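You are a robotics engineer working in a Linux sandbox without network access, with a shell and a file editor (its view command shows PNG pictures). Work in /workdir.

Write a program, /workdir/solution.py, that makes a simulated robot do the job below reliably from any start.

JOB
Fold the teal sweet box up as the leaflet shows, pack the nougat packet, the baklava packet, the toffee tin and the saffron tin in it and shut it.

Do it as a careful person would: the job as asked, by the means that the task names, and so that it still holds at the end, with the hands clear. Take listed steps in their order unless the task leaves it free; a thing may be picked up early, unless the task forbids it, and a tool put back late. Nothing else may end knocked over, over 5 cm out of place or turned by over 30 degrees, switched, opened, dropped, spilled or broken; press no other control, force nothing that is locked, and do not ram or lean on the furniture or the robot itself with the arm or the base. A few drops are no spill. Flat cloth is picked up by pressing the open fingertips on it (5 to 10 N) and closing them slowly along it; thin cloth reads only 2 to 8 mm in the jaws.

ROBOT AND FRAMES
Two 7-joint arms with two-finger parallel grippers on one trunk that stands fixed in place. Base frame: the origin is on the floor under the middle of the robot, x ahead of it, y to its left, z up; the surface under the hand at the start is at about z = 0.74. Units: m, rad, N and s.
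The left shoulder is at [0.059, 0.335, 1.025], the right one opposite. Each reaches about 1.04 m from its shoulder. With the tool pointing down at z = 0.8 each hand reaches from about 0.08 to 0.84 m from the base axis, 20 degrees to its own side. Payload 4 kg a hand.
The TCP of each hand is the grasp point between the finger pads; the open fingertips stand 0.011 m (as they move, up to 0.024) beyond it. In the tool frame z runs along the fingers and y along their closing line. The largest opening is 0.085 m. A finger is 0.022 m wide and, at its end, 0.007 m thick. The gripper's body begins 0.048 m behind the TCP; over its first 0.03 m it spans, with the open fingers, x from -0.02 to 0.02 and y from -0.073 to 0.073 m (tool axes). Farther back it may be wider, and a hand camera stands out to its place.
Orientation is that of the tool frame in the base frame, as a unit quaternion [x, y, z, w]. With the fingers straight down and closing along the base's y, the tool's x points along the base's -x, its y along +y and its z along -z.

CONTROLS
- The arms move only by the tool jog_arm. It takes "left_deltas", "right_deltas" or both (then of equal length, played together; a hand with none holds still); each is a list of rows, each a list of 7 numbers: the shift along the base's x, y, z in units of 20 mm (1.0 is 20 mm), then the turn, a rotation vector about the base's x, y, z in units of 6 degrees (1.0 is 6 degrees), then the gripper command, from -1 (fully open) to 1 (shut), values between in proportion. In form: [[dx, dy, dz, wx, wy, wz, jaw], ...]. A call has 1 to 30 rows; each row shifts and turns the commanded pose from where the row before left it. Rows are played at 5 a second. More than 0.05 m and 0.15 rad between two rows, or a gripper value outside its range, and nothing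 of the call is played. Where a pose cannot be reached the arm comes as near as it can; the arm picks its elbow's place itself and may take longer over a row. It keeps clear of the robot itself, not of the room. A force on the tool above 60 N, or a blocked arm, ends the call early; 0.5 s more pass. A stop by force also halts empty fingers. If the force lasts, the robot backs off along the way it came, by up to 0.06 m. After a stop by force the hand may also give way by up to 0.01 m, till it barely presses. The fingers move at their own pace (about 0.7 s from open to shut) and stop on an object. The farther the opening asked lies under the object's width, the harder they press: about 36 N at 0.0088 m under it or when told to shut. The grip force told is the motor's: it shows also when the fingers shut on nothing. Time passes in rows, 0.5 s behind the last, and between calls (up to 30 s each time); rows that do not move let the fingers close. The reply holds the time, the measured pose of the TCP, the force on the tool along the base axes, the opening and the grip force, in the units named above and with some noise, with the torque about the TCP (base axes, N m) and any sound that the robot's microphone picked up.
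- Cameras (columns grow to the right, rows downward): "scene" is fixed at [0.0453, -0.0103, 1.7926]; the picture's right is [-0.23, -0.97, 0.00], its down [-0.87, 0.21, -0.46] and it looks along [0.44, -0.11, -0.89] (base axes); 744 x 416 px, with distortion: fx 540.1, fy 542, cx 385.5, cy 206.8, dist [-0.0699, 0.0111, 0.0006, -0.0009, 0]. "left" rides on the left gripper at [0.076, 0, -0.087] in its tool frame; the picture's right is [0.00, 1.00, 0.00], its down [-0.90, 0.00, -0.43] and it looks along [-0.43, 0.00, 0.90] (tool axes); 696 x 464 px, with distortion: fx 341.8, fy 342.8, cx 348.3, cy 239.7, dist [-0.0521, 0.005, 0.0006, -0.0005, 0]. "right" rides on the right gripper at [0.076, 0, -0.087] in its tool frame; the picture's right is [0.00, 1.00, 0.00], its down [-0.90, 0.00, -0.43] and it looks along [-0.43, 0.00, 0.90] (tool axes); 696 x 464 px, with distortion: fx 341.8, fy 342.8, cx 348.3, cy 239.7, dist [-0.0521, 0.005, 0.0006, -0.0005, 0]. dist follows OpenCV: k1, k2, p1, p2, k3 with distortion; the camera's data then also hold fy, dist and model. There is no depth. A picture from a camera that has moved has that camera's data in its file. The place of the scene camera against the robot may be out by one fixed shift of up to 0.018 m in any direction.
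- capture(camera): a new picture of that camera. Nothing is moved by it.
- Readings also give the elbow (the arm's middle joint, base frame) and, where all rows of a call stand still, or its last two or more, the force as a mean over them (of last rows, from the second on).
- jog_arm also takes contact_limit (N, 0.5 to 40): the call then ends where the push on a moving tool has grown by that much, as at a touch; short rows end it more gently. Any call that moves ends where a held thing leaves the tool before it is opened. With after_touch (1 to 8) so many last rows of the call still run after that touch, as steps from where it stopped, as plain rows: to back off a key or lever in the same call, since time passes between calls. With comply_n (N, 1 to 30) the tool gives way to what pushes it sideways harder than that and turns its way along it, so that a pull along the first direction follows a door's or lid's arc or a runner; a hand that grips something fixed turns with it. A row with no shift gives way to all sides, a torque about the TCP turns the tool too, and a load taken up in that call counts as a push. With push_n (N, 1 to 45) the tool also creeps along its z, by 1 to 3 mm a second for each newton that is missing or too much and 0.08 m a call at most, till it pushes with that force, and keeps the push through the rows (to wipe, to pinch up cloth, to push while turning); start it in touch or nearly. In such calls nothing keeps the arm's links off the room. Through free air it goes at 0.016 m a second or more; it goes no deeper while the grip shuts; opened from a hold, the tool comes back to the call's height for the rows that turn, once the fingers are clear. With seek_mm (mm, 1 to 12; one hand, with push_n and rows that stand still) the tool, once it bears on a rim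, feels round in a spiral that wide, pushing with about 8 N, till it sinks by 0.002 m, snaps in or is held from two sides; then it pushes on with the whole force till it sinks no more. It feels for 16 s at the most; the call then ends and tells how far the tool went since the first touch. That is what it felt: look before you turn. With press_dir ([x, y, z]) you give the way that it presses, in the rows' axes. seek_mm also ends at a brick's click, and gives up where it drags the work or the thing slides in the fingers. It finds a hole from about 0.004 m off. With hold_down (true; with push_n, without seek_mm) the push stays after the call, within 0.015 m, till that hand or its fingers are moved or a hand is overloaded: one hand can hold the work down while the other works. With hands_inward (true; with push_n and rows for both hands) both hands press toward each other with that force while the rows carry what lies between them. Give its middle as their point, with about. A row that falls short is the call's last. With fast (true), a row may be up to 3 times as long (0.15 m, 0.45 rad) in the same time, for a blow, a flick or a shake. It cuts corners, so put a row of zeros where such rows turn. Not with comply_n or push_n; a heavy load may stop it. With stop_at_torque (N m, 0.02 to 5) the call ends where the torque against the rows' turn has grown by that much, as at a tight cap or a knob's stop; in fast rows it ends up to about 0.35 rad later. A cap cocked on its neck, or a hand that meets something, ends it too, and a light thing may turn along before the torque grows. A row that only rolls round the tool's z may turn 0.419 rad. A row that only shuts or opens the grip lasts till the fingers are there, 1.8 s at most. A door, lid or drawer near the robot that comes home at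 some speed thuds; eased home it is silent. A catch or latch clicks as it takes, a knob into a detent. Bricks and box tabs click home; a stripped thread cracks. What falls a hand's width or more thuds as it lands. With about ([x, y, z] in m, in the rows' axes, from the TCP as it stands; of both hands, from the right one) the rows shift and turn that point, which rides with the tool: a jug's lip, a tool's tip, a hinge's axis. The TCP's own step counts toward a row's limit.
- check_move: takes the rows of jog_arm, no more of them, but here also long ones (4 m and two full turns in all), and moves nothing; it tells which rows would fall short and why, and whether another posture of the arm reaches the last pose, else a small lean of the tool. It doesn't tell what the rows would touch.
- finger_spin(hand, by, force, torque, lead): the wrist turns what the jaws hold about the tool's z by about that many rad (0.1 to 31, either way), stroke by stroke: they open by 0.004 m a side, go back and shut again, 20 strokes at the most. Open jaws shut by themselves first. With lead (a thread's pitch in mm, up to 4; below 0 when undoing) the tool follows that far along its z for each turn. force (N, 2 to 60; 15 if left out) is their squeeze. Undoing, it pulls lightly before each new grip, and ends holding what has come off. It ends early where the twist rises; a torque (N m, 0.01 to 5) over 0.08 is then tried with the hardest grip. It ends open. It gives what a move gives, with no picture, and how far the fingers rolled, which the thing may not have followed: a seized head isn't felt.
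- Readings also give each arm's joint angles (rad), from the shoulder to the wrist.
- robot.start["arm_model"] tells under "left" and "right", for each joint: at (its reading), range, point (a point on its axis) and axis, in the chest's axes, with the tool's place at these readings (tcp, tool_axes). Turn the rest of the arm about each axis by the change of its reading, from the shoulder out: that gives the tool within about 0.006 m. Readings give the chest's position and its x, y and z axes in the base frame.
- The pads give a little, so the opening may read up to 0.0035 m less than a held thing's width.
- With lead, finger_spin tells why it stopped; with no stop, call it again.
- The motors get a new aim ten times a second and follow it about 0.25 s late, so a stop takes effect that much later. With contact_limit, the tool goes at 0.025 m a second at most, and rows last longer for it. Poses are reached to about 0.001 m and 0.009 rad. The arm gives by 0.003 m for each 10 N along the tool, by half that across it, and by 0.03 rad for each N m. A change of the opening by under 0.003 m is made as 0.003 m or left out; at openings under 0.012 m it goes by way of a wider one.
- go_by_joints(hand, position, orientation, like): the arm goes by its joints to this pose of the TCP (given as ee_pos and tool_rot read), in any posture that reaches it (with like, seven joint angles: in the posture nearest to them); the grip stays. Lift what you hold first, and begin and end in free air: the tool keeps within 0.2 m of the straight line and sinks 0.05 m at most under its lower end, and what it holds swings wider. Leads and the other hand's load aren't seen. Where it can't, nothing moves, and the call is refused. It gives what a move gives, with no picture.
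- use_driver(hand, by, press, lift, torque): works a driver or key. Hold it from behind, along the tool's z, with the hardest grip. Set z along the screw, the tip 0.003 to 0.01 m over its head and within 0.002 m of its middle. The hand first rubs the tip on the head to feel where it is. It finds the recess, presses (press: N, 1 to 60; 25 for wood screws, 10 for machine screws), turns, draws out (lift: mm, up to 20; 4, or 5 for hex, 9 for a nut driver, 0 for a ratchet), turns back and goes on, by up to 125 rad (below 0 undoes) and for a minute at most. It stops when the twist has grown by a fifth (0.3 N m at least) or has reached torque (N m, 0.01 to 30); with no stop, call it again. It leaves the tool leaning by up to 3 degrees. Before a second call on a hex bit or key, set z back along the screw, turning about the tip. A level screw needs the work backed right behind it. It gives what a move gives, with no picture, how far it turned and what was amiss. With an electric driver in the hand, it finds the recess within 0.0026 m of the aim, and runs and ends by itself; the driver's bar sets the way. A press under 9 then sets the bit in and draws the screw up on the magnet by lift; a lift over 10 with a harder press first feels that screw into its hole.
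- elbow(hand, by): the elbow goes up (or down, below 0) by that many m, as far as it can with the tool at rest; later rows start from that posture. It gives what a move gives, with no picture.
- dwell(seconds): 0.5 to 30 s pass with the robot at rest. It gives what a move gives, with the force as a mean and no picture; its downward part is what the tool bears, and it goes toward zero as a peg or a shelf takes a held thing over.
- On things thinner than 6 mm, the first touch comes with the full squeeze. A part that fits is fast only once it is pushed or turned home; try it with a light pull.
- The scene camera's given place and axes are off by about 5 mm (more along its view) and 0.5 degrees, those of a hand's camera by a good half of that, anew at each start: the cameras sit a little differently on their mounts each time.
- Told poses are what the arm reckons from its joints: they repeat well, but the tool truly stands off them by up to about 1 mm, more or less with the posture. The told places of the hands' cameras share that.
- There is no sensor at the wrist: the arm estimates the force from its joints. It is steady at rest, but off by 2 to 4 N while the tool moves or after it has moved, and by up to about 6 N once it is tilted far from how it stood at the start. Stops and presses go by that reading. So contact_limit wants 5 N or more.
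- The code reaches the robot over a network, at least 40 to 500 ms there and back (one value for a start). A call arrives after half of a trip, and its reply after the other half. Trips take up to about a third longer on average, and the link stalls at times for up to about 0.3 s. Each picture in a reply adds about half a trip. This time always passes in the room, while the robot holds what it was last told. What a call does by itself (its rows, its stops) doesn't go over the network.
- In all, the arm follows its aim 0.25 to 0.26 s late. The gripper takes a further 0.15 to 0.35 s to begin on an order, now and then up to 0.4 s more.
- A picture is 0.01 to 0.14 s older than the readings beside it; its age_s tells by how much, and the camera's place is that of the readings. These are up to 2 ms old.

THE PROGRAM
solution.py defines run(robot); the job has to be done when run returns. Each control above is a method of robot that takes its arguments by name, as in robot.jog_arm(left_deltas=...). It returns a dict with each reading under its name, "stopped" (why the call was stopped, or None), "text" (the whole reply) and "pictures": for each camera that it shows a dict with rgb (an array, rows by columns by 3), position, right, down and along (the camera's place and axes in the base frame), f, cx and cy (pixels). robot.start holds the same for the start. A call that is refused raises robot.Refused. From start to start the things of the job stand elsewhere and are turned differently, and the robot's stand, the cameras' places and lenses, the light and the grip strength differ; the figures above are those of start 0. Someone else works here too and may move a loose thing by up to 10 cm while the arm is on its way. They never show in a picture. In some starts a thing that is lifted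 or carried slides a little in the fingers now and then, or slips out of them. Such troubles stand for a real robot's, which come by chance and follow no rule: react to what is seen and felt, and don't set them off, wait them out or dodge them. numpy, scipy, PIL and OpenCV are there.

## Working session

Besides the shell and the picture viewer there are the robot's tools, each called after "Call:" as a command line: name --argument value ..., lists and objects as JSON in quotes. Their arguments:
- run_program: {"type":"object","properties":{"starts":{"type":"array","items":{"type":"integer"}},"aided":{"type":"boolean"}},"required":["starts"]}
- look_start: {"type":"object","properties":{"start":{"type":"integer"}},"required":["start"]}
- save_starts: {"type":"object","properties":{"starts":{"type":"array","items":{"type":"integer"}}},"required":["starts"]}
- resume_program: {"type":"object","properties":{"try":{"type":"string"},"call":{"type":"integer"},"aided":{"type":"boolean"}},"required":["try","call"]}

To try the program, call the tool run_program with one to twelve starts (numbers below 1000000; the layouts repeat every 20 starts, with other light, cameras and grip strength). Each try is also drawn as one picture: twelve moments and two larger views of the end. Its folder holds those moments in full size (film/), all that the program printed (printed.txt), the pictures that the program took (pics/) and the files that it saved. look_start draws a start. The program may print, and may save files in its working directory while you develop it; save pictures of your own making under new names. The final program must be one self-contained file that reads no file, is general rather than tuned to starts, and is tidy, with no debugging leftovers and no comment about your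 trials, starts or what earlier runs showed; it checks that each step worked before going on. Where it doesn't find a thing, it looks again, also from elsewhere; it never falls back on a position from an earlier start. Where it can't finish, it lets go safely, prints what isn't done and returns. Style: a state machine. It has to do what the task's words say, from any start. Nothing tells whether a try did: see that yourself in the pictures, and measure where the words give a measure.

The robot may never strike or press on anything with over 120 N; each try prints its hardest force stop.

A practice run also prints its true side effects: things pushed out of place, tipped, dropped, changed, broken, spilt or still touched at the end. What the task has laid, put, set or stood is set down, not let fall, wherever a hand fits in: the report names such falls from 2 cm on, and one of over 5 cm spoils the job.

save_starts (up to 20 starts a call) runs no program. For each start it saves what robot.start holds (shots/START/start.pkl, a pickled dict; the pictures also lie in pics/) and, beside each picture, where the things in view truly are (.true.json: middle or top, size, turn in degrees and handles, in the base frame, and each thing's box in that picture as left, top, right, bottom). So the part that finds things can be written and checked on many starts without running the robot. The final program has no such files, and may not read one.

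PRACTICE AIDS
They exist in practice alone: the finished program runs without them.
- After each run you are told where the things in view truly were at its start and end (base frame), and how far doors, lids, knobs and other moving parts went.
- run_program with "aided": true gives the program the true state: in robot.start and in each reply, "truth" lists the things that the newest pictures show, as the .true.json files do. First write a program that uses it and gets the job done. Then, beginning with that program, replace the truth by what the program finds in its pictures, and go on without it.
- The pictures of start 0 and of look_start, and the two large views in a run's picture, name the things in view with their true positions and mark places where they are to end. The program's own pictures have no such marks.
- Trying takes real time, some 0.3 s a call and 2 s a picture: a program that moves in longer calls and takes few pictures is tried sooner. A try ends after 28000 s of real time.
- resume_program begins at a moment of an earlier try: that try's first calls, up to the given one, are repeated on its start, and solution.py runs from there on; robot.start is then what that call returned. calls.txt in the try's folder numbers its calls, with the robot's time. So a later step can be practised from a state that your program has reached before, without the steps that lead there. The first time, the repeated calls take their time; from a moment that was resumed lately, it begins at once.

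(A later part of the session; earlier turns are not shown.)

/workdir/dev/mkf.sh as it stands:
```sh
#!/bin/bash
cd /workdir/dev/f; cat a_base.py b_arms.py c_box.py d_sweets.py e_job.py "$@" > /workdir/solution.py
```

```bash
cd /workdir/dev; sed -n 1,400p f/e_job.py
```

```text
# ----------------------------------------------------------------------- the job

CAMERAS = ("scene", L, R)
LOCKED = {"front wall": 89.4, "wall top": 90, "inner wall": 89.3, "near side": 89.2, "far side": 89.2,
          "near front ear": 89.6, "far front ear": 89.6}
BACK_CREASE = np.array([-91.8, CARD / 2])   # v and w of the back wall's crease
LID_CREASE = np.array([-91.8, 49.4])        # and of the lid's, with the back wall upright
LID_LENGTH, WALL = 173, 47.9
LOOKOUTS = (((50, 330), (50, -440)), ((-90, 390), (-90, -500)), ((130, 390), (130, -500)), ((0, 20), (-150, -300)))


def heading(angle):
    """The way (v, w) at that angle from the upright, toward the box's front."""
    return np.array([sind(angle), cosd(angle)])


class Job:
    """The state machine: each state does one step, checks it and returns the next state."""

    STEPS = {
        "survey": "finding the box",
        "near_side": "folding the near side up",
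        "far_side": "folding the far side up",
        "front_ears": "folding the front ears in",
        "inner_wall": "creasing the inner wall",
        "front_wall": "creasing the front wall",
        "roll_over": "rolling the front wall over the ears",
        "lock": "locking the inner wall",
        "back_ears": "folding the back ears in",
        "near_wing": "folding the near wing",
        "far_wing": "folding the far wing",
        "flap": "folding the lid's flap",
        "lift_lid": "lifting the lid off the mat",
        "back_wall": "raising the back wall",
        "pack": "packing the sweets",
        "tuck": "closing the lid and tucking its flap in",
        "press_home": "pressing the lid home",
        "reopen": "laying the lid back to close it anew",
    }

    def __init__(self, robot):
        self.robot, self.arms, self.box = robot, Arms(robot), Box()
        self.sweets = [Sweet(name) for name in SWEETS]
        self.unpacked = list(self.sweets)
        self.balances = {}
        self.folding = {}     # the crease angles that the step in hand should leave
        self.home = None      # where the box was first seen: the sweets lie to either side of it
        self.setbacks = dict.fromkeys(self.STEPS, 0)
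        self.state = "survey"

    def run(self):
        while self.state:
            try:
                self.state = getattr(self, self.state)()
            except Setback as setback:
                print(f"Setback in {self.STEPS[self.state]}: {setback}")
                self.setbacks[self.state] += 1
                self.back_off()
                if self.setbacks[self.state] > (7 if self.state == "pack" else 4):
                    print("Not done: " + ", ".join(self.undone()))
                    return
                self.state = setback.resume or self.state
        print("The box is folded, packed and shut.")

    def undone(self):
        steps = list(self.STEPS)
        for step in steps[steps.index("tuck" if self.state == "reopen" else self.state):-1]:
            if step == "pack":
                yield from (f"packing the {sweet.name}" for sweet in self.unpacked)
            else:
                yield self.STEPS[step]

    # Looking and getting about

    def view(self, camera, reply):
        view = View(camera, reply["pictures"][camera], limbs(self.arms.readings, camera))
        view.mount(self.box.state[MOUNT[camera]])
        view.balance = self.balances.get(camera, view.balance)
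        return view

    def views(self, cameras=CAMERAS):
        return [self.view(camera, self.robot.capture(camera=camera)) for camera in cameras]

    def look(self, expected=None, cameras=CAMERAS):
        """Follows the box in new pictures, and returns them."""
        views = self.views(cameras)
        if not self.box.follow(views, expected or {}):
            raise Setback("the box isn't seen well")
        self.arms.frame = self.box.frame
        return views

    def check_fold(self, least, resume=None):
        """Sees that the creases in hand have stayed bent, together by least degrees or more."""
        self.look(self.folding)
        names, self.folding = list(self.folding), {}
        if sum(self.box[name] for name in names) < least:
            raise Setback(f"the {names[0]} didn't stay folded", resume)

    def travel(self, **ways):
        """Lifts the hands clear of the box and takes them along these ways; the shorter way waits for the longer."""
        arms, plans = self.arms, {}
        for hand, way in ways.items():
            here = at(*arms.pose(hand)[:4], arms.pose(hand)[4:6])
            height = max(self.box.height_along([here, *way]) + 28, 75)
            across = [at(*pose[:2], max(pose[2], height), pose[3], pose[4:6], pose[6]) for pose in (here, *way)]
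            plans[hand] = [here] + [arms.reachable(hand, pose, 0) for pose in across]
        count = max(map(len, plans.values()))
        arms.move(**{hand: plan[:2] + [STILL] * (count - len(plan)) + plan[2:] + [ways[hand][-1], STILL]
                     for hand, plan in plans.items()})
        for hand in ways:
            arms.sync(hand)

    def approach(self, **ways):
        """Travels, and makes sure that the box is still where it was."""
        self.travel(**ways)
        before = self.box.state[:4].copy()
        views = self.look()
        if np.abs((self.box.state[:4] - before) * (1, 1, 0, 3)).max() > 12:
            raise Setback("the box has moved")
        return views

    def back_off(self):
        """Puts back what is carried, lets go of the box and draws both hands clear of it."""
        arms = self.arms
        for _ in range(2):
            try:
                if self.arms.carried:
                    (hand, pose), self.arms.carried = self.arms.carried, None
                    if self.holds(hand):
                        self.travel(**{hand: [arms.frame.from_base(pose) + shift(w=45)]})
                        self.feel_down(hand, arms.frame.from_base(pose))
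                        self.let_go(hand)
                ways = {}
                for hand in HANDS:
                    here = arms.pose(hand)
                    gap = min(here[6] + 18, 85) if here[6] > arms.aim(hand)[6] + 1.5 else KEEP
                    back = here[:3] - attitude(here)[:, 2] * max(0, min(90, 200 - here[2]))
                    ways[hand] = [at(*here[:3]), at(gap=gap), STILL, STILL, STILL, at(*back)]
                arms.move(**ways)
                self.look(self.folding)
                return
            except Setback as setback:
                print(f"While backing off: {setback}")

    def spot(self, sweet, views):
        return sweet.find(views, self.home.point([-10, -60, 0]), (252, 600), self.box.state[2] - 2)

    def clear_lane(self, views, v_range, lanes):
        """The first of these u at which no sweet lies in a finger's way over that range of v."""
        known = [sweet for sweet in self.sweets if self.spot(sweet, views) or sweet.place is not None]
        rims = np.vstack([np.full((1, 3), 1e3), *(self.box.frame.local(sweet.rim()) for sweet in known)])
        along = np.maximum(np.maximum(v_range[0] - rims[:, 1], rims[:, 1] - v_range[1]), 0)
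        return max(lanes, key=lambda u: min(np.hypot(rims[:, 0] - u, along).min(), 28))

    # Folding a panel that lies flat

    def stroke(self, edge, hold, steps):
        """Plays (pose, push) steps, with the holding hand bearing against the push."""
        self.arms.move(**{edge.hand: [pose for pose, _ in steps],
                          hold.hand: [hold.against(-0.55 * push * edge.out[:2]) for _, push in steps]})

    def land(self, edge, hold, gap):
        """Presses the box down and feels for the mat just outside the edge."""
        arms, outside = self.arms, edge.length + 6
        doubt = min(2 * np.sqrt(self.box.covariance[2, 2]), 5)
        arms.move(**{edge.hand: [edge.at(outside, 9 + doubt, gap), edge.at(outside, -4 - doubt, gap), STILL],
                     hold.hand: [hold.above(0), hold.against()]}, step=12)
        floor = arms.pose(edge.hand)[2] - edge.crease[2]
        if doubt and abs(floor) < 2 + 2 * doubt:
            self.box.take_height(self.box.state[2] + floor + 0.7)
            self.look()
            self.box.end_calibration()
            floor = arms.pose(edge.hand)[2] - edge.crease[2]
        if floor > 2:
            raise Setback("the finger didn't reach the mat")
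        edge.crease[2] += floor

    def break_crease(self, edge, hold, push):
        """Lifts the edge by friction: the two fingertips take turns, so that one gets a grip low on it."""
        self.land(edge, hold, 24)
        steps = [(0, 0, 6, -4, 0), (0, push / 2, 6, -4, 0), (0, push, 5, -4, 0), (0, push, 0, -4, 3)]
        steps += [(0, push, 0, -4, 6)] * 2 + [(0, push, 0, 4, 6)] * 2
        steps += [(a, push * min(1, 1.45 - a / 40), 0, 4, 6) for a in (3, 6, 9, 12, 15, 18, 21, 25, 30, 35)]
        self.stroke(edge, hold, [(edge.rocked(edge.arc(a, force, down), twist, roll), force * cosd(a))
                                 for a, force, down, twist, roll in steps])
        if self.arms.give(edge.hand) @ edge.out < 2.5:
            raise Setback("the finger slipped off the edge")

    def fold_panel(self, name, edge, hold, push, over, rest, via=()):
        """Folds a panel up and on along the (distance, w) points of over, and sees that it rests at about rest."""
        length, scale = edge.length, edge.length / 47
        if self.box[name] > rest - 13:
            return
        self.approach(**{edge.hand: [*via, edge.at(length + 6, 30, 24)], hold.hand: [hold.above(20)]})
        self.folding = {name: rest}
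        if self.box[name] < 25:
            self.break_crease(edge, hold, push)
        else:
            self.land(edge, hold, 24)
        back = [edge.at(length + 5, 31 * scale, 24), edge.at(length + 9, 12), STILL, STILL, STILL, STILL,
                edge.at(length + 5, 2), edge.at(length - 3, 2)]
        up = [edge.at(38 * scale, 3)]
        up += [edge.at(d * scale, w * scale) for d, w in ((35, 9), (30, 16), (20, 23), (3, 27))]
        self.arms.move(**{edge.hand: back + up + [edge.at(*point) for point in over],
                          hold.hand: [hold.against()] * len(back) + [hold.against(-4 * edge.out[:2])]})
        self.check_fold(rest - 13)

    def fold_side(self, name, s, via=()):
        edge = Edge(self.arms, L, (s * 96.5, 18), (s, 0), 47, 180)
        over = [(-13, 26), (-24, 25), (-24, 25), (-3, 45), (16, 85)]
        self.fold_panel(name, edge, Hold(self.arms, R, -40 * s, -12), 20 - 2 * s, over, 60, via)

    def fold_wing(self, name, s, via):
        edge = Edge(self.arms, R, (s * 92, -258), (s, 0), 40, -180)
        over = [(-11, 22), (-22, 18), (-28, 10), (-31, 0), (-31, 0), (-20, 22), (-3, 38), (10, 80)]
        self.fold_panel(name, edge, Hold(self.arms, L, -50 * s, -228), 19.5 - 1.5 * s, over, 90, via)

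    # The states

    def survey(self):
        arms, box, again = self.arms, self.box, self.setbacks["survey"]
        views = self.views() if again else [self.view(camera, self.robot.start) for camera in CAMERAS]
        box.search(views, 330, (0,))
        box.follow(views, {})
        arms.frame = self.home = box.frame
        for hand in HANDS:
            arms.untwist(hand)
        arms.move(left=[arms.reachable(L, at(0, 130 + 40 * again, 250, 180, (0, 0), 0)), STILL],
                  right=[arms.reachable(R, at(0, -260 - 40 * again, 250, -180, (0, 0), 0)), STILL], swing=16, fast=True)
        for view in self.look():
            balance = box.grey_balance(view)
            if balance is not None:
                self.balances[view.name] = balance
        self.travel(left=[at(-100, 170, 170, 180, (0, 0), 0)], right=[Hold(arms, R, 40, -12).above(110) + shift(v=-60)])
        arms.raise_elbows(*HANDS)
        self.look()
        return "near_side"

    def near_side(self):
        self.fold_side("near side", -1)
        return "far_side"

    def far_side(self):
        self.fold_side("far side", 1, [at(-100, 70, 85, 180, (0, 0), 0), at(0, 90, 95, 180, (0, 0), 0)])
        return "front_ears"

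    def front_ears(self):
        arms = self.arms

        def finger(s, angle):
            off = np.interp(angle, (140, 172), (12, 7))
            u = 100 - 42 * sind(angle) + off * cosd(angle) + 14 * max(0, 1 - angle / 30)
            v = 88 + 42 * cosd(angle) + off * sind(angle)
            lean = (s * 12 * cosd(angle), 16 + 4 * sind(angle))
            return arms.reachable(L, at(s * u, v, 9 + 8 * sind(angle), 180 + 0.45 * s * angle, lean, 0))
        hold = Hold(arms, R, -40, -12)
        for s, name in ((1, "far front ear"), (-1, "near front ear")):
            if self.box[name] > 55:
                continue
            start = arms.reachable(L, finger(s, 0) + shift(u=8 * s))
            self.travel(left=[start + shift(w=45)], right=[hold.above(8)])
            self.folding = {name: 88}
            arms.move(left=[start, *[finger(s, a) for a in (0, 20, 45, 70, 95, 120, 145, 160, 172)], STILL],
                      right=[hold.against()], step=30)
            arms.go(L, *[finger(s, a) for a in (140, 110, 80)], at(v=120, w=85, spin=180 + 20 * s))
            self.check_fold(55)
        return "inner_wall"

    def front_lane(self, views):
        return self.clear_lane(views, (195, 235), (-10, 10, -30, 30, -48, 48))

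    def leaning(self, u, lean_u, *points):
        """Poses of the left finger, back toward the front wall, from (v, w, lean_v) points."""
        return [self.arms.reachable(L, at(u, v, w, 180, (lean_u, lean), 0)) for v, w, lean in points]

    def inner_wall(self):
        arms = self.arms
        if self.box["wall top"] + self.box["inner wall"] > 45:
            return "front_wall"
        self.travel(left=[arms.reachable(L, at(0, 200, 130, 180, (0, 0), 0))])
        u = self.front_lane(self.look())
        edge, hold = Edge(arms, L, (u, 143), (0, 1), 50, 180, 6, 5), Hold(arms, R, u, 8)
        self.approach(left=[edge.at(56, 30)], right=[hold.above(20)])
        self.folding = {"inner wall": 32, "wall top": 32}
        self.land(edge, hold, 0)
        steps = [(0, 0, 5), (0, 6, 5), (0, 12, 3)] + [(a, 12, 0) for a in (4, 8, 12, 16, 20, 27, 32, 40, 46)]
        steps += [(53, 9, 0), (60, 7, 0)]
        self.stroke(edge, hold, [(edge.arc(*step), step[1] * cosd(step[0])) for step in steps])
        if arms.give(L) @ edge.out < 2.5:
            raise Setback("the finger slipped off the edge")
        arms.move(left=[edge.at(16, 43), *self.leaning(u, 0, (185, 44, 5), (206, 24, 18), (206, 7, 30))],
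                  right=[hold.against()])
        arms.go(L, *self.leaning(u, 0, (196, 6, 30), (192, 9, 30), (187, 15, 30), (179, 22, 30), (164, 28, 30),
                                 (146, 31, 30), (133, 29, 30), (124, 24, 30)), step=20)
        arms.go(L, *self.leaning(u, 0, (146, 33, 30), (172, 40, 30), (184, 56, 28), (178, 80, 27)))
        self.check_fold(35)
        return "front_wall"

    def front_wall(self):
        arms = self.arms
        u = np.clip(arms.pose(R)[0], -30, 30)
        hold = Hold(arms, R, u, 8)

        def grip(wall, slope, along=20, gap=0):
            """The jaws on the inner wall, with the front wall at that angle."""
            v, w = (91.5, CARD / 2) + 48.2 * heading(90 - wall) + along * heading(90 - slope)
            return arms.reachable(L, jaws(u, v, w, 180, (0, 90 - slope), gap))
        wall = max(self.box["front wall"], 0)
        slope = 63 + wall * 0.7
        self.travel(left=[grip(wall, slope, 76, 44)], right=[hold.above(8)])
        arms.move(left=[grip(wall, slope, 22, 44)], right=[hold.against()])
        arms.go(L, grip(wall, slope, 20, 8), grip(wall, slope), STILL, STILL, jaw=14)
        self.check_pinch(L, "the inner wall")
        self.folding = {"front wall": 33}
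        arc = (12, 68), (24, 75), (36, 82), (50, 88), (62, 92), (74, 95)
        pull = [grip(*angles) for angles in arc if angles[0] > wall]
        arms.go(L, *pull, STILL, grip(52, 92), grip(32, 88), grip(32, 88, gap=26), STILL, STILL, grip(32, 88, 70, 26))
        self.check_fold(20)
        return "roll_over"

    def check_pinch(self, hand, what):
        if not 1.5 < self.arms.gap(hand) < 6:
            raise Setback(f"the fingers missed {what}")

    def side_grip(self, s, v):
        """The right hand's pose on a side wall that stands upright."""
        return self.arms.leant_aside(R, at(s * 96.5, v, 18, -270, (0, -20), 0), 40)

    def roll_over(self):
        """The left finger rolls the front wall over the ears, while the right hand stands each side upright in turn."""
        arms = self.arms

        def around(s, pose):
            return standing(s * 119, pose[1], CARD + 1, pose[3], pose[4:6], 57)

        def pinch(s, pose, press):
            arms.go(R, around(s, pose) + shift(v=-24, w=78), around(s, pose), around(s, pose) + shift(u=-11 * s, w=13))
            arms.go(R, pose + shift(u=2 * s, gap=9), pose, STILL, STILL, arms.loaded(R, pose, press * UP), jaw=12)
            self.check_pinch(R, "the side wall")

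        def release(pose):
            arms.go(R, pose, pose + shift(gap=22), STILL, STILL, pose + shift(0, -15, 65, 22))
        near, far = self.side_grip(-1, -20), self.side_grip(1, -55)
        self.travel(left=self.leaning(35, 4, (180, 75, 25)), right=[around(-1, near) + shift(v=-24, w=78)])
        arms.raise_elbows(*HANDS)
        self.look()
        arms.go(L, *self.leaning(35, 4, (168, 34, 33), (166, 32, 33)))
        pinch(-1, near, 10)
        arms.go(L, *self.leaning(35, 4, (146, 30, 35), (135, 38, 35), (121, 47, 35), (105, 55, 34), (88, 62, 31)),
                step=18)
        arms.go(L, *self.leaning(35, 4, (70, 64, 25), (58, 62, 20), (53, 59, 18)), step=14)
        release(near)
        pinch(1, far, 0)
        arms.go(L, *self.leaning(35, 4, (51, 50, 18), (49, 40, 18)), step=8)
        release(far)
        self.folding = {name: self.box[name] for name in LOCKED}
        self.look(dict(LOCKED, **{"wall top": 65, "inner wall": 40}))
        return "lock"

    def lock(self):
        """The left jaws bite the doubled wall together, and the right finger presses its tabs into their slots."""
        arms, clicks = self.arms, self.arms.clicks
        lean_u = arms.reachable(L, at(55, 75, 15, 180, (12, 0)))[4]

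        def bite(inner, outer, w, lean=0):
            return jaws(55, (inner + outer) / 2, w + 11 * abs(sind(lean_u)), 180, (lean_u, lean), outer - inner)

        def finger(v, w, lean=(-10, -20)):
            return arms.reachable(R, at(-54, v, w, -270, lean, 0))
        hold, top = Hold(arms, R, -38, 5, force=20), finger(88, 59, (-20, -18))
        try:
            arms.move(left=[at(lean=(max(lean_u, 4), 22))],
                      right=[at(0, -70, 100, gap=0), finger(10, 85), finger(46, 62), finger(47, 38)])
            arms.go(L, at(35, 50, 52), at(50, 72, 80, 180, (lean_u, 8)), bite(44, 99, 75), STILL, STILL,
                    bite(44, 99, 54), bite(44, 98, 40))
            arms.move(left=[bite(44, 97, 36), bite(47, 95, 28), bite(52, 94, 22)],
                      right=[finger(48, 30), finger(50, 22), finger(54, 15)])
            arms.move(left=[STILL, bite(56, 94, 17, -2), bite(61, 94, 13, -5), bite(66, 94, 9, -7)],
                      right=[finger(35, 16), hold.above(8), hold.above(0), hold.against()])
            for _ in range(4):
                arms.go(L, bite(86, 86, 10, -7), STILL, STILL)
                arms.go(L, bite(86, 86, 11, 4), bite(86, 86, 12, 15), STILL, swing=6)
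                arms.go(L, bite(88, 88, 11), STILL)
                if arms.gap(L) < 11:
                    break
            arms.go(R, hold.above(0), hold.above(60), top + shift(w=14), top)
            for force in (30, 42, 42):
                arms.move(left=[STILL, at(gap=13), STILL, STILL, STILL],
                          right=[arms.loaded(R, top - shift(w=5), force * UP)])
                if arms.clicks > clicks:
                    break
                arms.go(L, at(gap=0), STILL, STILL, STILL)
            arms.go(L, at(gap=26), STILL, STILL)
            arms.move(left=[STILL, at(w=85)], right=[top, top + shift(w=30)])
        except Setback as setback:
            if arms.clicks == clicks:
                raise Setback(str(setback), "roll_over")
            self.back_off()
```

```bash
cd /workdir/dev; sed -n 400,770p f/e_job.py; cat f/h.py f/x1.py sm.py
```

```text
            self.back_off()
        if arms.clicks == clicks:
            raise Setback("the tabs didn't click", "roll_over")
        self.box.firm, self.folding = LOCKED, {}
        return "back_ears"

    def tray_hold(self):
        """The left hand holds the tray down by its floor or, once that is full, by the front wall."""
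        if self.unpacked:
            return Hold(self.arms, L, 0, 42, 22)
        return Hold(self.arms, L, 0, 88, 10, force=18, height=WALL + CARD)

    def back_ears(self):
        arms = self.arms

        def finger(s, angle, off=15, w=24):
            u, v = 96.5 - 40 * sind(angle) + off * cosd(angle), -88 - 40 * cosd(angle) - off * sind(angle)
            return arms.reachable(R, at(s * u, v, w, -180, (0, -10), 0))
        hold = self.tray_hold()
        if arms.aim(R)[3] < -200:
            arms.go(R, at(w=100), at(-110, -60, 110, lean=(0, 0), gap=0), at(-130, -140, 110))
            arms.go(R, at(spin=-180), swing=23)
        for s, name in ((-1, "near back ear"), (1, "far back ear")):
            if self.box[name] > 62:
                continue
            self.approach(left=[hold.above(20)], right=[finger(s, 0, 24, 75)])
            self.folding = {name: 90}
            arms.move(left=[hold.above(0), hold.against()], right=[STILL, finger(s, 0, 24)])
            arms.go(R, *[finger(s, a) for a in (0, 30, 60, 90, 120)], finger(s, 150, 13), finger(s, 172, 8), STILL,
                    step=24)
            arms.go(R, finger(s, 140), finger(s, 100), finger(s, 75, 18), finger(s, 75, 18, 75))
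            self.check_fold(62)
        return "near_wing"

    def near_wing(self):
        self.fold_wing("near wing", -1, [at(60, -260, 100, -180, (0, 0), 0), at(-150, -300, 100, -180, (0, 0), 0)])
        return "far_wing"

    def far_wing(self):
        self.fold_wing("far wing", 1, [at(-120, -350, 85, -180, (0, 0), 0), at(60, -350, 90, -180, (0, 0), 0)])
        return "flap"

    def flap(self):
        """The flap is folded only square: it must spring back, to bear on the front wall and hold the lid shut."""
        arms = self.arms
        self.travel(right=[arms.reachable(R, at(60, -340, 130, -200, (0, 0), 0))])
        u = self.clear_lane(self.look(), (-385, -352), (0, 20, -20, 38, -38))
        edge = Edge(arms, R, (u, -312.7), (0, -1), 39.3, -270)
        over = [(-5, 25), (-5, 25), (15, 28), (28, 40), (20, 75)]
        self.fold_panel("flap", edge, Hold(arms, L, u, -205, 20), 20, over, 45)
        return "lift_lid"

    def lid_slope(self):
        """How far the lid's end is raised, as seen from the back wall's crease."""
        return self.box["back wall"] + self.box["lid"] * LID_LENGTH / (WALL + LID_LENGTH)

    def lift_lid(self):
        """Lifts the lid by its near wing, far enough for the back wall's crease to keep it off the mat."""
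        arms = self.arms

        def wing(angle, pull=0, gap=0, height=16):
            v, w = BACK_CREASE + (165 + pull) * heading(angle - 90) + height * heading(angle)
            return arms.reachable(R, jaws(-91.5, v, w, -270, (0, 0.8 * angle - 20), gap))
        hold, start = self.tray_hold(), max(self.lid_slope(), 0)
        self.travel(left=[hold.above(60)], right=[wing(start, gap=30, height=75)])
        arms.raise_elbows(L)
        self.approach(left=[hold.above(20)])
        arms.move(left=[hold.above(0), hold.against()], jaw=20,
                  right=[STILL, wing(start, gap=30), wing(start, gap=8), wing(start), STILL, STILL])
        self.check_pinch(R, "the wing")
        self.folding = {"back wall": 15, "lid": 0}
        arc = ((4, 1), (10, 3), (18, 4), (26, 4), (34, 3), (45, 2), (56, 1))
        arms.go(R, *[wing(angle, pull) for angle, pull in arc if angle > start], step=36)
        arms.go(R, wing(44), wing(32), wing(20), wing(20, gap=24), STILL, STILL, wing(20, gap=24, height=62))
        self.check_fold(8)
        return "back_wall" if self.unpacked else "tuck"

    def behind_lid(self, angle, along, lean):
        """The right finger on the outside of the lid: to 90 the back wall turns with it, then the lid alone."""
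        crease, along = (BACK_CREASE, along + WALL) if angle <= 90 else (LID_CREASE, along)
        touch = crease + along * heading(angle - 90) - CARD / 2 * heading(angle)
        return self.arms.reachable(R, at(0, *(touch - 11 * heading(90 - lean)), -270, (0, -lean), 0))

    def under_lid(self, angle):
        """The right finger as a wedge under the lid's end."""
        end = BACK_CREASE + (WALL + LID_LENGTH + 1.5) * heading(angle - 90)
        tip = end - 25 * heading(-30) - 11 * heading(60)
        return self.arms.reachable(R, at(0, *tip, -270, (0, -30), 0))

    def wedge_way(self):
        """The right finger's way in under the lid's end as it stands, and up with it."""
        angle = max(self.lid_slope() - 3, 10)
        return [self.under_lid(angle) + shift(v=-30)] + [self.under_lid(a) for a in (14, 23, 34, 46, 60) if a > angle]

    def back_wall(self):
        arms, hold = self.arms, self.tray_hold()
        start, *rise = self.wedge_way() + [self.behind_lid(75, 148, 28), self.behind_lid(90, 148, 22)]
        self.travel(left=[hold.above(8)], right=[start + shift(0, -30, 60)])
        self.folding = {"back wall": 30.5, "lid": 0}
        arms.move(left=[hold.against()], right=[start, *rise, self.behind_lid(98, 148, 22), STILL])
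        arms.go(R, *rise[::-1][:4], self.under_lid(34), self.under_lid(34) + shift(0, -50, 40))
        self.check_fold(24, "lift_lid")
        return "pack"

    # Packing

    def lookout(self, hand, u, v):
        return self.arms.reachable(hand, at(u, v, 250, SIGN[hand] * 190, (0, 0), 0))

    def seek(self, sweet):
        """Finds the sweet, looking from ever new places."""
        for left, right in LOOKOUTS:
            self.travel(left=[self.lookout(L, *left)], right=[self.lookout(R, *right)])
            views = self.look()
            if self.spot(sweet, views):
                return
        sweet.ruled_out.clear()
        spot = sweet.tumbled_spot(views, self.arms.frame.point([0, 0, 28]), (140, 260))
        if spot is not None:
            sweet.place = np.array([*spot, 0])
            if self.spot(sweet, views):
                return
            self.lay_flat(sweet, spot)
        raise Setback(f"the {sweet.name} isn't seen lying flat")

    def hand_for(self, spot):
        """The hand that is nearer to that spot, with the other one out of its way."""
        arms = self.arms
        hand, other = sorted(HANDS, key=lambda hand: arms.stretch(hand, at(*arms.frame.local(spot), 0, (0, 0))))
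        if abs(arms.pose(other)[1]) < 310:
            self.travel(**{other: [self.lookout(other, *LOOKOUTS[0][HANDS.index(other)])]})
        return hand

    def obstacles(self, sweet):
        """Points along the edges of the box and of the other sweets."""
        others = [other.rim() for other in self.sweets if other is not sweet and other.place is not None]
        return np.vstack([self.box.rims(), *map(self.arms.frame.local, others)])

    def lay_flat(self, sweet, spot):
        """Lays a sweet flat that stands on edge or leans: a fingertip draws its top away from the nearest edges."""
        arms, hand = self.arms, self.hand_for(spot)
        top = arms.reachable(hand, at(*arms.frame.local(spot)[:2], 10, SIGN[hand] * 190, (0, 0), 0), 260, 15)
        offsets = top[:2] - self.obstacles(sweet)[:, :2]
        away = np.sum(offsets / (np.linalg.norm(offsets, axis=1, keepdims=True) + 3) ** 3, 0)
        self.travel(**{hand: [top + shift(w=68)]})
        self.feel_down(hand, top)
        arms.go(hand, arms.aim(hand) + shift(*36 * away / np.linalg.norm(away), -3.5), STILL, step=8)
        arms.go(hand, at(w=110))

    def in_tray(self, sweet):
        return np.all(np.abs(self.box.frame.local(sweet.rim())[:, :2]) < (100, 95))

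    def grasp_pose(self, hand, sweet, spin):
        """The open jaws round the sweet: as near to that spin as leaves the hand room."""
        arms, (u, v, _) = self.arms, self.arms.frame.local(sweet.place[:3])
        obstacles = self.obstacles(sweet)
        across = SIGN[hand] * (sweet.place[3] - arms.frame.yaw) % 180
        spins = range(0, 301, 30) if sweet.round else [a for a in np.add(across, (-180, 0, 180)) if -20 <= a <= 320]
        options = []
        for option in SIGN[hand] * np.array(spins):
            lean = arms.reachable(hand, at(u, v, 0, option, (0, 0)), 260, 15)[4:6]
            pose = standing(u, v, CARD * self.in_tray(sweet), option, lean, sweet.size[1])
            for opening in (28, 12):
                clear = min(room(pose + shift(gap=opening), obstacles), 8)
                merit = clear + opening / 10 - abs(option - spin) / 100 - 30 * abs(attitude(pose)[2, 1])
                options.append((merit, pose + shift(gap=opening)))
        return max(options, key=lambda option: option[0])[1]

    def feel_down(self, hand, pose):
        """Lowers the hand to the pose, or till it meets something; tells how far it stays above the pose."""
        self.arms.go(hand, pose, contact_limit=7)
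        return self.arms.pose(hand)[2] - pose[2]

    def holds(self, hand):
        arms = self.arms
        return arms.readings[hand + "_gripper_force"] > 2 or arms.gap(hand) > arms.aim(hand)[6] + 1.5

    def let_go(self, hand):
        arms = self.arms
        arms.carried = None
        arms.go(hand, at(gap=arms.aim(hand)[6] + 12), STILL, STILL, STILL, at(w=110))

    def close_in(self, hand, sweet):
        """Brings the open jaws over the sweet by ever closer looks; gives the pose that has them round it."""
        grasp = self.grasp_pose(hand, sweet, SIGN[hand] * 250)
        for height in (100, 55, 55, 55):
            self.travel(**{hand: [grasp + shift(w=height)]})
            before, spin, views = sweet.place, grasp[3], self.views([hand])
            fit = sweet.find(views, before, 132, self.box.state[2] + (CARD if self.in_tray(sweet) else -2))
            if not fit:
                sweet.ruled_out.append(before)
                raise Setback(f"the {sweet.name} isn't where it was seen")
            grasp = self.grasp_pose(hand, sweet, spin)
            if height == 100:
                continue
            if fit < 0.46 and np.abs(grasp[:2]).max() < 135:
                spot = sweet.tumbled_spot(views, sweet.place[:3] + 12 * UP, 40)
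                self.lay_flat(sweet, sweet.place[:3] if spot is None else spot)
                raise Setback(f"the {sweet.name} doesn't lie flat")
            if np.linalg.norm((sweet.place - before)[:2]) < 10 and abs(grasp[3] - spin) < 15:
                return grasp
        raise Setback(f"the {sweet.name} keeps moving")

    def pick_up(self, hand, sweet):
        arms, width = self.arms, sweet.size[1]
        grasp = self.close_in(hand, sweet)
        arms.go(hand, grasp + shift(w=30 + 25 * self.in_tray(sweet)), STILL)
        above = self.feel_down(hand, grasp)
        if above > 25:
            raise Setback(f"something is in the way to the {sweet.name}")
        if above > 2:
            grasp[2] += above + 2
        grasp[6] = width - 3.5
        arms.go(hand, grasp + shift(gap=11), grasp, STILL, STILL)
        arms.carried = hand, arms.frame.to_base(grasp)
        arms.go(hand, grasp + shift(w=30), STILL)
        if not self.holds(hand):
            sweet.place = None
            raise Setback(f"the fingers didn't get the {sweet.name}")

    def bring(self, hand, sweet):
        """Carries the sweet up to the tray low over the table, as the table's edge is near."""
        arms = self.arms

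        def low(*points):
            way = [arms.reachable(hand, at(u, v, 36, spin, (0, 0)), 260, 15) for u, v, spin in points]
            arms.go(hand, *way, step=34)
        u, v, _, spin = arms.aim(hand)[:4]
        if hand == L and v > 160:
            low((np.clip(u, -60, 60), 160, 270))
        if hand == R and v < -330:
            # Only with its narrow side toward it does the hand get past the raised lid.
            low((max(u, -110), min(v, -445), spin))
            arms.go(R, at(spin=-45), swing=20)
            low((-149, -400, -35), (-149, -365, -18))
        u, v, _, spin = arms.aim(hand)[:4]
        if u < -100 and v < -150 and abs(spin) < 35:
            low(*[(-149, stop, np.clip(spin, -18, 18)) for stop in (v, sweet.slot[1])])

    def put_in(self, hand, sweet):
        arms, spin = self.arms, 270 if hand == L else -90
        self.bring(hand, sweet)
        for _ in range(3):
            lean = arms.reachable(hand, arms.leant_aside(hand, at(*sweet.slot, 110, spin, (0, 0)), 20))[4:6]
            place = standing(*sweet.slot, CARD, spin, lean, arms.aim(hand)[6])
            self.travel(**{hand: [place + shift(w=72)]})
            if not self.holds(hand):
                raise Setback(f"the {sweet.name} slipped out")
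            before = arms.frame
            _, view = self.look(cameras=("scene", hand))
            if np.linalg.norm(arms.frame.origin - before.origin) > 12:
                continue
            top = before.point([*sweet.slot, CARD + 70 + sweet.size[2]])
            seen, fit = sweet.match([view], top, [before.yaw + 90])
            place -= shift(v=(before.local(seen[:3])[1] - sweet.slot[1]) * (fit > 0.25))
            arms.go(hand, place + shift(w=66), STILL)
            if self.feel_down(hand, place - shift(w=1.5)) < 18:
                self.let_go(hand)
                sweet.place = np.array([*arms.frame.point([*sweet.slot, CARD + sweet.size[2]]), arms.frame.yaw + 90])
                return
        raise Setback(f"the {sweet.name} doesn't go into its place")

    def pack(self):
        """Packs one sweet. One that can't be had waits for the next, which may lie in its way."""
        arms, sweet = self.arms, self.unpacked[self.setbacks["pack"] // 4 % len(self.unpacked)]
        self.seek(sweet)
        hand = self.hand_for(sweet.place[:3])
        self.pick_up(hand, sweet)
        self.put_in(hand, sweet)
        sweet.ruled_out.clear()
        middle = arms.frame.origin
        if not (sweet.find(self.views([hand]), middle, 92, middle[2] + CARD) and self.in_tray(sweet)):
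            raise Setback(f"the {sweet.name} isn't seen in the box")
        self.unpacked.remove(sweet)
        self.setbacks["pack"] = 0
        return "pack" if self.unpacked else "tuck"

    # Shutting

    @staticmethod
    def on_flap(lid, flap):
        """A point (v, w) on the outside of the flap, at those angles of the lid and the flap."""
        return LID_CREASE + LID_LENGTH * heading(lid) + 25 * heading(lid + flap) + CARD / 2 * heading(lid + flap - 90)

    def astride(self, lid, outer, gap=50):
        """The left jaws astride the lid's end: one fingertip at outer (v, w), the other on the lid at that angle."""
        below = CARD / 2 - (outer - LID_CREASE) @ heading(lid - 90)
        lean = np.degrees(np.arcsin(below / gap)) + lid - 90
        return self.arms.reachable(L, jaws(0, *(outer + gap / 2 * heading(lean - 90)), 180, (0, lean), gap))

    def lid_is_down(self, least):
        """Whether the back wall stands, and it and the lid are together bent by least degrees."""
        return self.box["back wall"] >= 78 and self.box["back wall"] + self.box["lid"] >= least

    def tuck(self):
        """The left jaws steer the lid's end and bend its flap in, while the right finger backs the wall."""
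        arms = self.arms
        if self.lid_is_down(166):
            return "press_home"
        if self.lid_slope() < 9:
            raise Setback("the lid has sunk back on the mat", "lift_lid")
        if self.box["lid"] > 24:
            raise Setback("the lid's crease is bent already", "reopen")
        pushes = (75, 140, 28), (90, 140, 22), (110, 140, 20), (130, 140, 22), (145, 115, 25), (158, 70, 28)
        way = self.wedge_way() + [self.behind_lid(*push) for push in pushes]
        stop, brace = arms.reachable(L, at(0, 105, 14, 270, (0, 28), 0)), self.behind_lid(90, -6, 15)
        self.approach(left=[stop + shift(0, 35, 70)], right=[way[0] + shift(0, -35, 60)])
        self.folding = {"lid": 86, "back wall": 89, "flap": 90}
        arms.move(left=[stop + shift(v=10), stop], right=[way[0]])
        arms.go(R, *way[1:], STILL)
        first = self.astride(69, self.on_flap(69, 50))
        arms.go(L, stop + shift(v=14), stop + shift(0, 50, 60), at(v=160, w=135), first + shift(w=30), STILL,
                first, STILL)
        arms.go(R, way[-1] + shift(0, -14, 20), brace + shift(0, -20, 45), brace + shift(v=-10), STILL, brace, STILL)

        def squeeze(steps, closer=0):
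            poses = [(self.astride(lid, self.on_flap(lid, flap)), np.array([0, push, 0])) for lid, flap, push in steps]
            arms.move(left=[arms.loaded(L, pose, force) - shift(v=closer / 2) for pose, force in poses] + [STILL],
                      right=[arms.loaded(R, brace, -force) + shift(v=closer / 2) for _, force in poses], step=6)
            return (arms.pose(L) - poses[-1][0] - arms.pose(R) + brace)[1]
        slack = squeeze([(69.5, 62, 1.5), (70, 76, 3), (71, 90, 4), (72, 102, 4.5)])
        squeeze([(74, 105, 4.5), (76.5, 106, 4.5), (79, 102, 4.5)], np.clip(slack, -4, 4))
        arms.move(left=[self.astride(82, np.array([90, 57.5])), self.astride(85.5, np.array([94, 59])), STILL],
                  right=[brace], step=6)
        self.stand_back()
        if not self.lid_is_down(166):
            raise Setback("the lid sprang open", "reopen")
        return "press_home"

    def stand_back(self):
        arms = self.arms
        arms.move(left=[at(w=100), self.lookout(L, 40, 220) - shift(w=60)],
                  right=[arms.aim(R) - shift(v=15), self.lookout(R, 40, -260) - shift(w=60)])
        arms.call(self.robot.dwell, seconds=1.5)
        self.look(self.folding)

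    def press_home(self):
        arms = self.arms
        home = arms.reachable(L, at(0, 50, 46.5, 180, (0, 0), 0))
        self.approach(left=[home + shift(w=50)])
        self.folding = {"lid": 91, "back wall": 89, "flap": 88}
        arms.go(L, home, STILL, contact_limit=14)
        short = arms.pose(L)[2] - home[2]
        self.stand_back()
        if not self.lid_is_down(168):
            raise Setback("the lid didn't stay shut", "reopen")
        if short > 7:
            raise Setback("the lid doesn't go all the way down")
        return None

    def reopen(self):
        """Lays a lid that has sprung open flat again: with its crease bent, its wings would jam on the back ears."""
        arms, hold = self.arms, self.tray_hold()
        way = [arms.reachable(R, at(0, *(BACK_CREASE + 190 * heading(angle)), -270, (0, -6), 0))
               for angle in np.linspace(min(self.lid_slope() - 66, 35), -89, 8)]
        self.approach(left=[hold.above(20)], right=[way[0] + shift(w=70)])
        self.folding = {"back wall": 6, "lid": 10, "flap": 46}
        arms.move(left=[hold.above(0), hold.against()], right=[STILL, way[0]])
        arms.go(R, *way[1:], STILL, STILL, way[-1] + shift(0, 15, 90), step=30)
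        self.look(self.folding)
        self.folding = {}
        if self.box["lid"] > 24:
            raise Setback("the lid didn't stay down")
        return "tuck"


def run(robot):
    Job(robot).run()

# ===== dev harness
import pickle, time, sys
_log = open('log.txt', 'w'); _looks = open('looks.pkl', 'wb')
def print(*a): _log.write(' '.join(str(x) for x in a) + '\n'); _log.flush()
I = lambda a, n=0: ",".join(f"{x:.{n}f}" for x in np.round(a, n) + 0.0)
TN = {n: "teal sweet box " + n.replace("far", "left").replace("near", "right").replace("wing", "lid wing").replace("flap", "lid flap") for n in ANGLE}
SH = {n: "".join(w[0] for w in n.split()).replace("f", "F", n.startswith("far")) if n != "flap" else "fl" for n in ANGLE}
PIV = {"": (0, 0), "inner wall": (0, 170), "wall top": (0, 143.1), "front wall": (0, 115.8), "lid": (0, -226.2), "back wall": (0, -116), "lid flap": (0, -332.1),
       "left lid wing": (110.5, -229.5), "right lid wing": (-110.5, -229.5), "left front ear": (120.5, 117.3), "right front ear": (-120.5, 117.3),
       "left side": (120.9, 0), "right side": (-120.9, 0), "left back ear": (120.3, -115.5), "right back ear": (-120.3, -115.5)}
class Spy:
    def __init__(s, robot):
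        s.r, s.start, s.Refused, s.truth, s.shown, s.fresh, s.n = robot, robot.start, robot.Refused, {}, {}, {}, 0
        s.note(robot.start)
    def note(s, r):
        s.clock = r.get("clock", getattr(s, "clock", 0))
        if "clock" in r: s.last = r
        for t in r.get("truth") or []: s.truth[t["name"]] = t; s.fresh[t["name"]] = s.clock
        extra = [e for e in r["text"].split("\n") if e and not e.startswith(("clock", "left_", "right_", "chest", "stop", "left joints", "right joints", "hardest", "elbow", "picture", "truth"))]
        extra = [e for e in extra if not e.endswith("as far as the arm can: row 1")]
        if extra and s.n and "clock" in r: print("   NOTE", " / ".join(extra)[:300])
        if r.get("stopped"): print("   STOP", r["stopped"][:110])
    def __getattr__(s, name):
        def call(**kw):
            r = getattr(s.r, name)(**kw); s.n += 1; s.note(r)
            if name == "capture":
                pickle.dump(("capture", s.n, kw["camera"], {k: v for k, v in {**s.last, **r}.items() if k not in ("pictures", "text")}), _looks); _looks.flush()
            return r
        return call
    def frame(s):
        a, b = [], []
        for k, uv in PIV.items():
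            t = s.truth.get(("teal sweet box " + k).strip())
            if t and s.fresh[t["name"]] > s.clock - 1.5 and abs(t["centre"][2] - 0.7455) < 0.0012: a.append(uv); b.append(np.array(t["centre"][:2]) * 1000)
        t = s.truth.get("teal sweet box")
        if not t: return None
        if len(a) < 3: return np.array([t["centre"][0] * 1000, t["centre"][1] * 1000, 743.6, t["yaw"] % 360 - 180])
        a, b = np.array(a), np.array(b); ac, bc = a - a.mean(0), b - b.mean(0)
        th = np.degrees(np.arctan2((ac[:, 0] * bc[:, 1] - ac[:, 1] * bc[:, 0]).sum(), (ac * bc).sum()))
        return np.array([*(b.mean(0) - turn([0, 0, th])[:2, :2] @ a.mean(0)), 743.6, th])
    def angles(s):
        now = {SH[n]: round(s.truth[t]["now"]) for n, t in TN.items() if t in s.truth}
        out = " ".join(f"{k}={v}" for k, v in now.items() if abs(v - s.shown.get(k, 0)) > 1)
        s.shown.update({k: v for k, v in now.items() if abs(v - s.shown.get(k, 0)) > 1})
        return out
_move = Arms.move
def move(self, left=(), right=(), **kw):
    try: _move(self, left, right, **kw)
    finally:
        s = self.robot; r = self.readings; f = sys._getframe(1)
        if f.f_code.co_name == "go": f = f.f_back
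        print(f" {s.n} t{r['clock']:.0f} {f.f_code.co_name[:9]}", *[f"{h[0]} {I(self.pose(h)[:3])} d{I(self.give(h))} F{I(np.array(r[h + '_ft_force']) @ self.frame.axes)}" + (f" g{self.gap(h):.1f}/{r[h + '_gripper_force']:.0f}" if self.gap(h) > 0.5 else "") for h, w in zip(HANDS, (left, right)) if len(w)], s.angles())
Arms.move = move
_follow, _fit = Box.follow, Box.fit
def fit(self, *a): q = _fit(self, *a); self.quality += q; return q
Box.fit = fit
def follow(self, views, expected):
    s = JOB.robot; t0 = time.process_time()
    pickle.dump(("follow", s.n, [v.name for v in views], self.state.copy(), self.covariance.copy(), dict(self.firm), expected, s.frame(), {n: s.truth[t]["now"] for n, t in TN.items() if t in s.truth}), _looks); _looks.flush()
    self.quality = []; ok = _follow(self, views, expected); tf = s.frame()
    off = "" if tf is None else " ".join(f"{SH[n]}:{self[n]:.0f}/{s.truth[t]['now']:.0f}" for n, t in TN.items() if t in s.truth and (n in expected or abs(self[n] - s.truth[t]["now"]) > 7))
    print(f"  LOOK {s.n} ok={ok} q{self.quality} cpu{time.process_time() - t0:.2f}", "at " + I(self.state[:4]), "" if tf is None else "err " + I(self.state[:4] - tf, 1), off if tf is not None else " ".join(f"{SH[n]}:{self[n]:.0f}" for n in expected))
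    return ok
Box.follow = follow
_find, _cand = Sweet.find, Sweet.candidates
def cand(self, *a): self.debug = _cand(self, *a); return self.debug
Sweet.candidates = cand
def find(self, views, middle, half, floor, *a):
    s = JOB.robot
    pickle.dump(("find", s.n, [v.name for v in views], self.name, np.array(middle), half, floor, JOB.box.state.copy(), dict(JOB.balances), s.truth.get(self.name)), _looks); _looks.flush()
    ok = _find(self, views, middle, half, floor, *a); t = s.truth.get(self.name)
    def err(p):
        if not t: return I(p)
        e = p[[0, 1, 3]] - [*(np.array(t["centre"][:2]) * 1000), t["yaw"]]; e[2] = 0 if self.round else (e[2] + 90) % 180 - 90; return "e" + I(e)
    print(f"  FIND {s.n} {self.name[:3]} {bool(ok)}", *[("*" if p is self.place else "") + f"{err(p)} f{f:.2f} m{m:.2f}" for p, f, m in self.debug], "" if not t else f"true {I(JOB.box.frame.local(np.array(t['centre']) * 1000))} y{t['yaw']} t{t.get('tilt')}")
    return ok
Sweet.find = find
_match = Sweet.match
def match(self, views, spot, *a):
    p, f = _match(self, views, spot, *a); t = JOB.robot.truth.get(self.name)
    if a: print(f"  HELD {self.name[:3]} seen {I(p[:3] - spot, 1)} f{f:.2f}", "" if not t else f"true {I(np.array(t['centre']) * 1000 + self.size[2] / 2 * UP - spot, 1)} t{t.get('tilt')}")
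    return p, f
Sweet.match = match
def traced(name):
    f = getattr(Job, name)
    def g(self):
        print(f"== {name} call {self.robot.n} t{self.robot.clock:.0f}")
        return NEXT.get(name, lambda j, n: n)(self, f(self))
    setattr(Job, name, g)
for _n in Job.STEPS: traced(_n)
NEXT = {}
def begin(job): pass
def run(robot):
    global JOB
    JOB = Job(Spy(robot)); begin(JOB)
    try: JOB.run()
    except Exception:
        import traceback; print(traceback.format_exc())
_call = Arms.call
def call(self, control, **kw):
    _call(self, control, **kw); r = self.readings
    print("   J", I(np.array(r["left_joint angles"]), 2), "el", I(np.array(r["left_elbow"]) * 1000), "aim", I(self.aim(L)), "is", I(self.pose(L)), "st", round(self.stretch(L, self.pose(L))))
    if "out of reach" in r["text"]: print(r["text"][-700:]); print(kw)
Arms.call = call
NEXT["far_side"] = lambda j, n: None
def begin(job): print([(j["range"]) for j in job.robot.start["arm_model"]["left"]["joints"]] if "joints" in job.robot.start["arm_model"]["left"] else job.robot.start["arm_model"]["left"])
_bo = Job.back_off
def bo(self):
    _bo(self); self.setbacks[self.state] += 9
Job.back_off = bo
"""Compact summary of a run's logs."""
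import sys,glob,re
runs=sorted(glob.glob('/workdir/runs/*')); n=sys.argv[1] if len(sys.argv)>1 else runs[-1].split('/')[-1][:3]
for d in sorted(glob.glob(f'/workdir/runs/{n}_*')):
    try: L=open(d+'/log.txt').read().split('\n')
    except FileNotFoundError: print(d,'no log'); continue
    print('##',d.split('/')[-1]); st=''; A={}; last=''; marks=[]
    for l in L:
        if l.startswith('=='): st=l.split()[1]; marks.append(f"{st[:6]}@{l.split()[3]}")
        elif re.match(r' \d+ t',l): last=l.split()[0]; A.update(dict(re.findall(r'(\w+)=(-?\d+)',l)))
        elif l.startswith('  LOOK'):
            e=re.search(r'err (\S+)',l); bad=[m for m in re.findall(r'(\w+):(-?\d+)/(-?\d+)',l) if m[0] not in('wt','iw') and abs(int(m[1])-int(m[2]))>12]
            if 'ok=False' in l or e and max(abs(float(x)) for x in e[1].split(','))>3.2 and st!='survey' or bad and st not in('roll_over','lift_lid','back_wall'): print('   ',st,l.strip()[:150])
        elif l.startswith('  FIND'):
            e=re.search(r'\*e(\S+)',l)
            if st=='pack' and (' False ' in l or e and max(abs(float(x)) for x in e[1].split(','))>4.5): print('   ',l.strip()[:150])
        elif l.strip(): print('   ',st,last,l.strip().replace('; the commanded pose is now the measured one','')[:140])
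    if '-m' in sys.argv: print('   ',*marks)
    print('    END',' '.join(f'{k}={v}' for k,v in A.items()))
```

```bash
cd /workdir/dev; ./mkf.sh h.py; python3 -c "import ast;ast.parse(open('/workdir/solution.py').read())"
```

```text
(no output)
```

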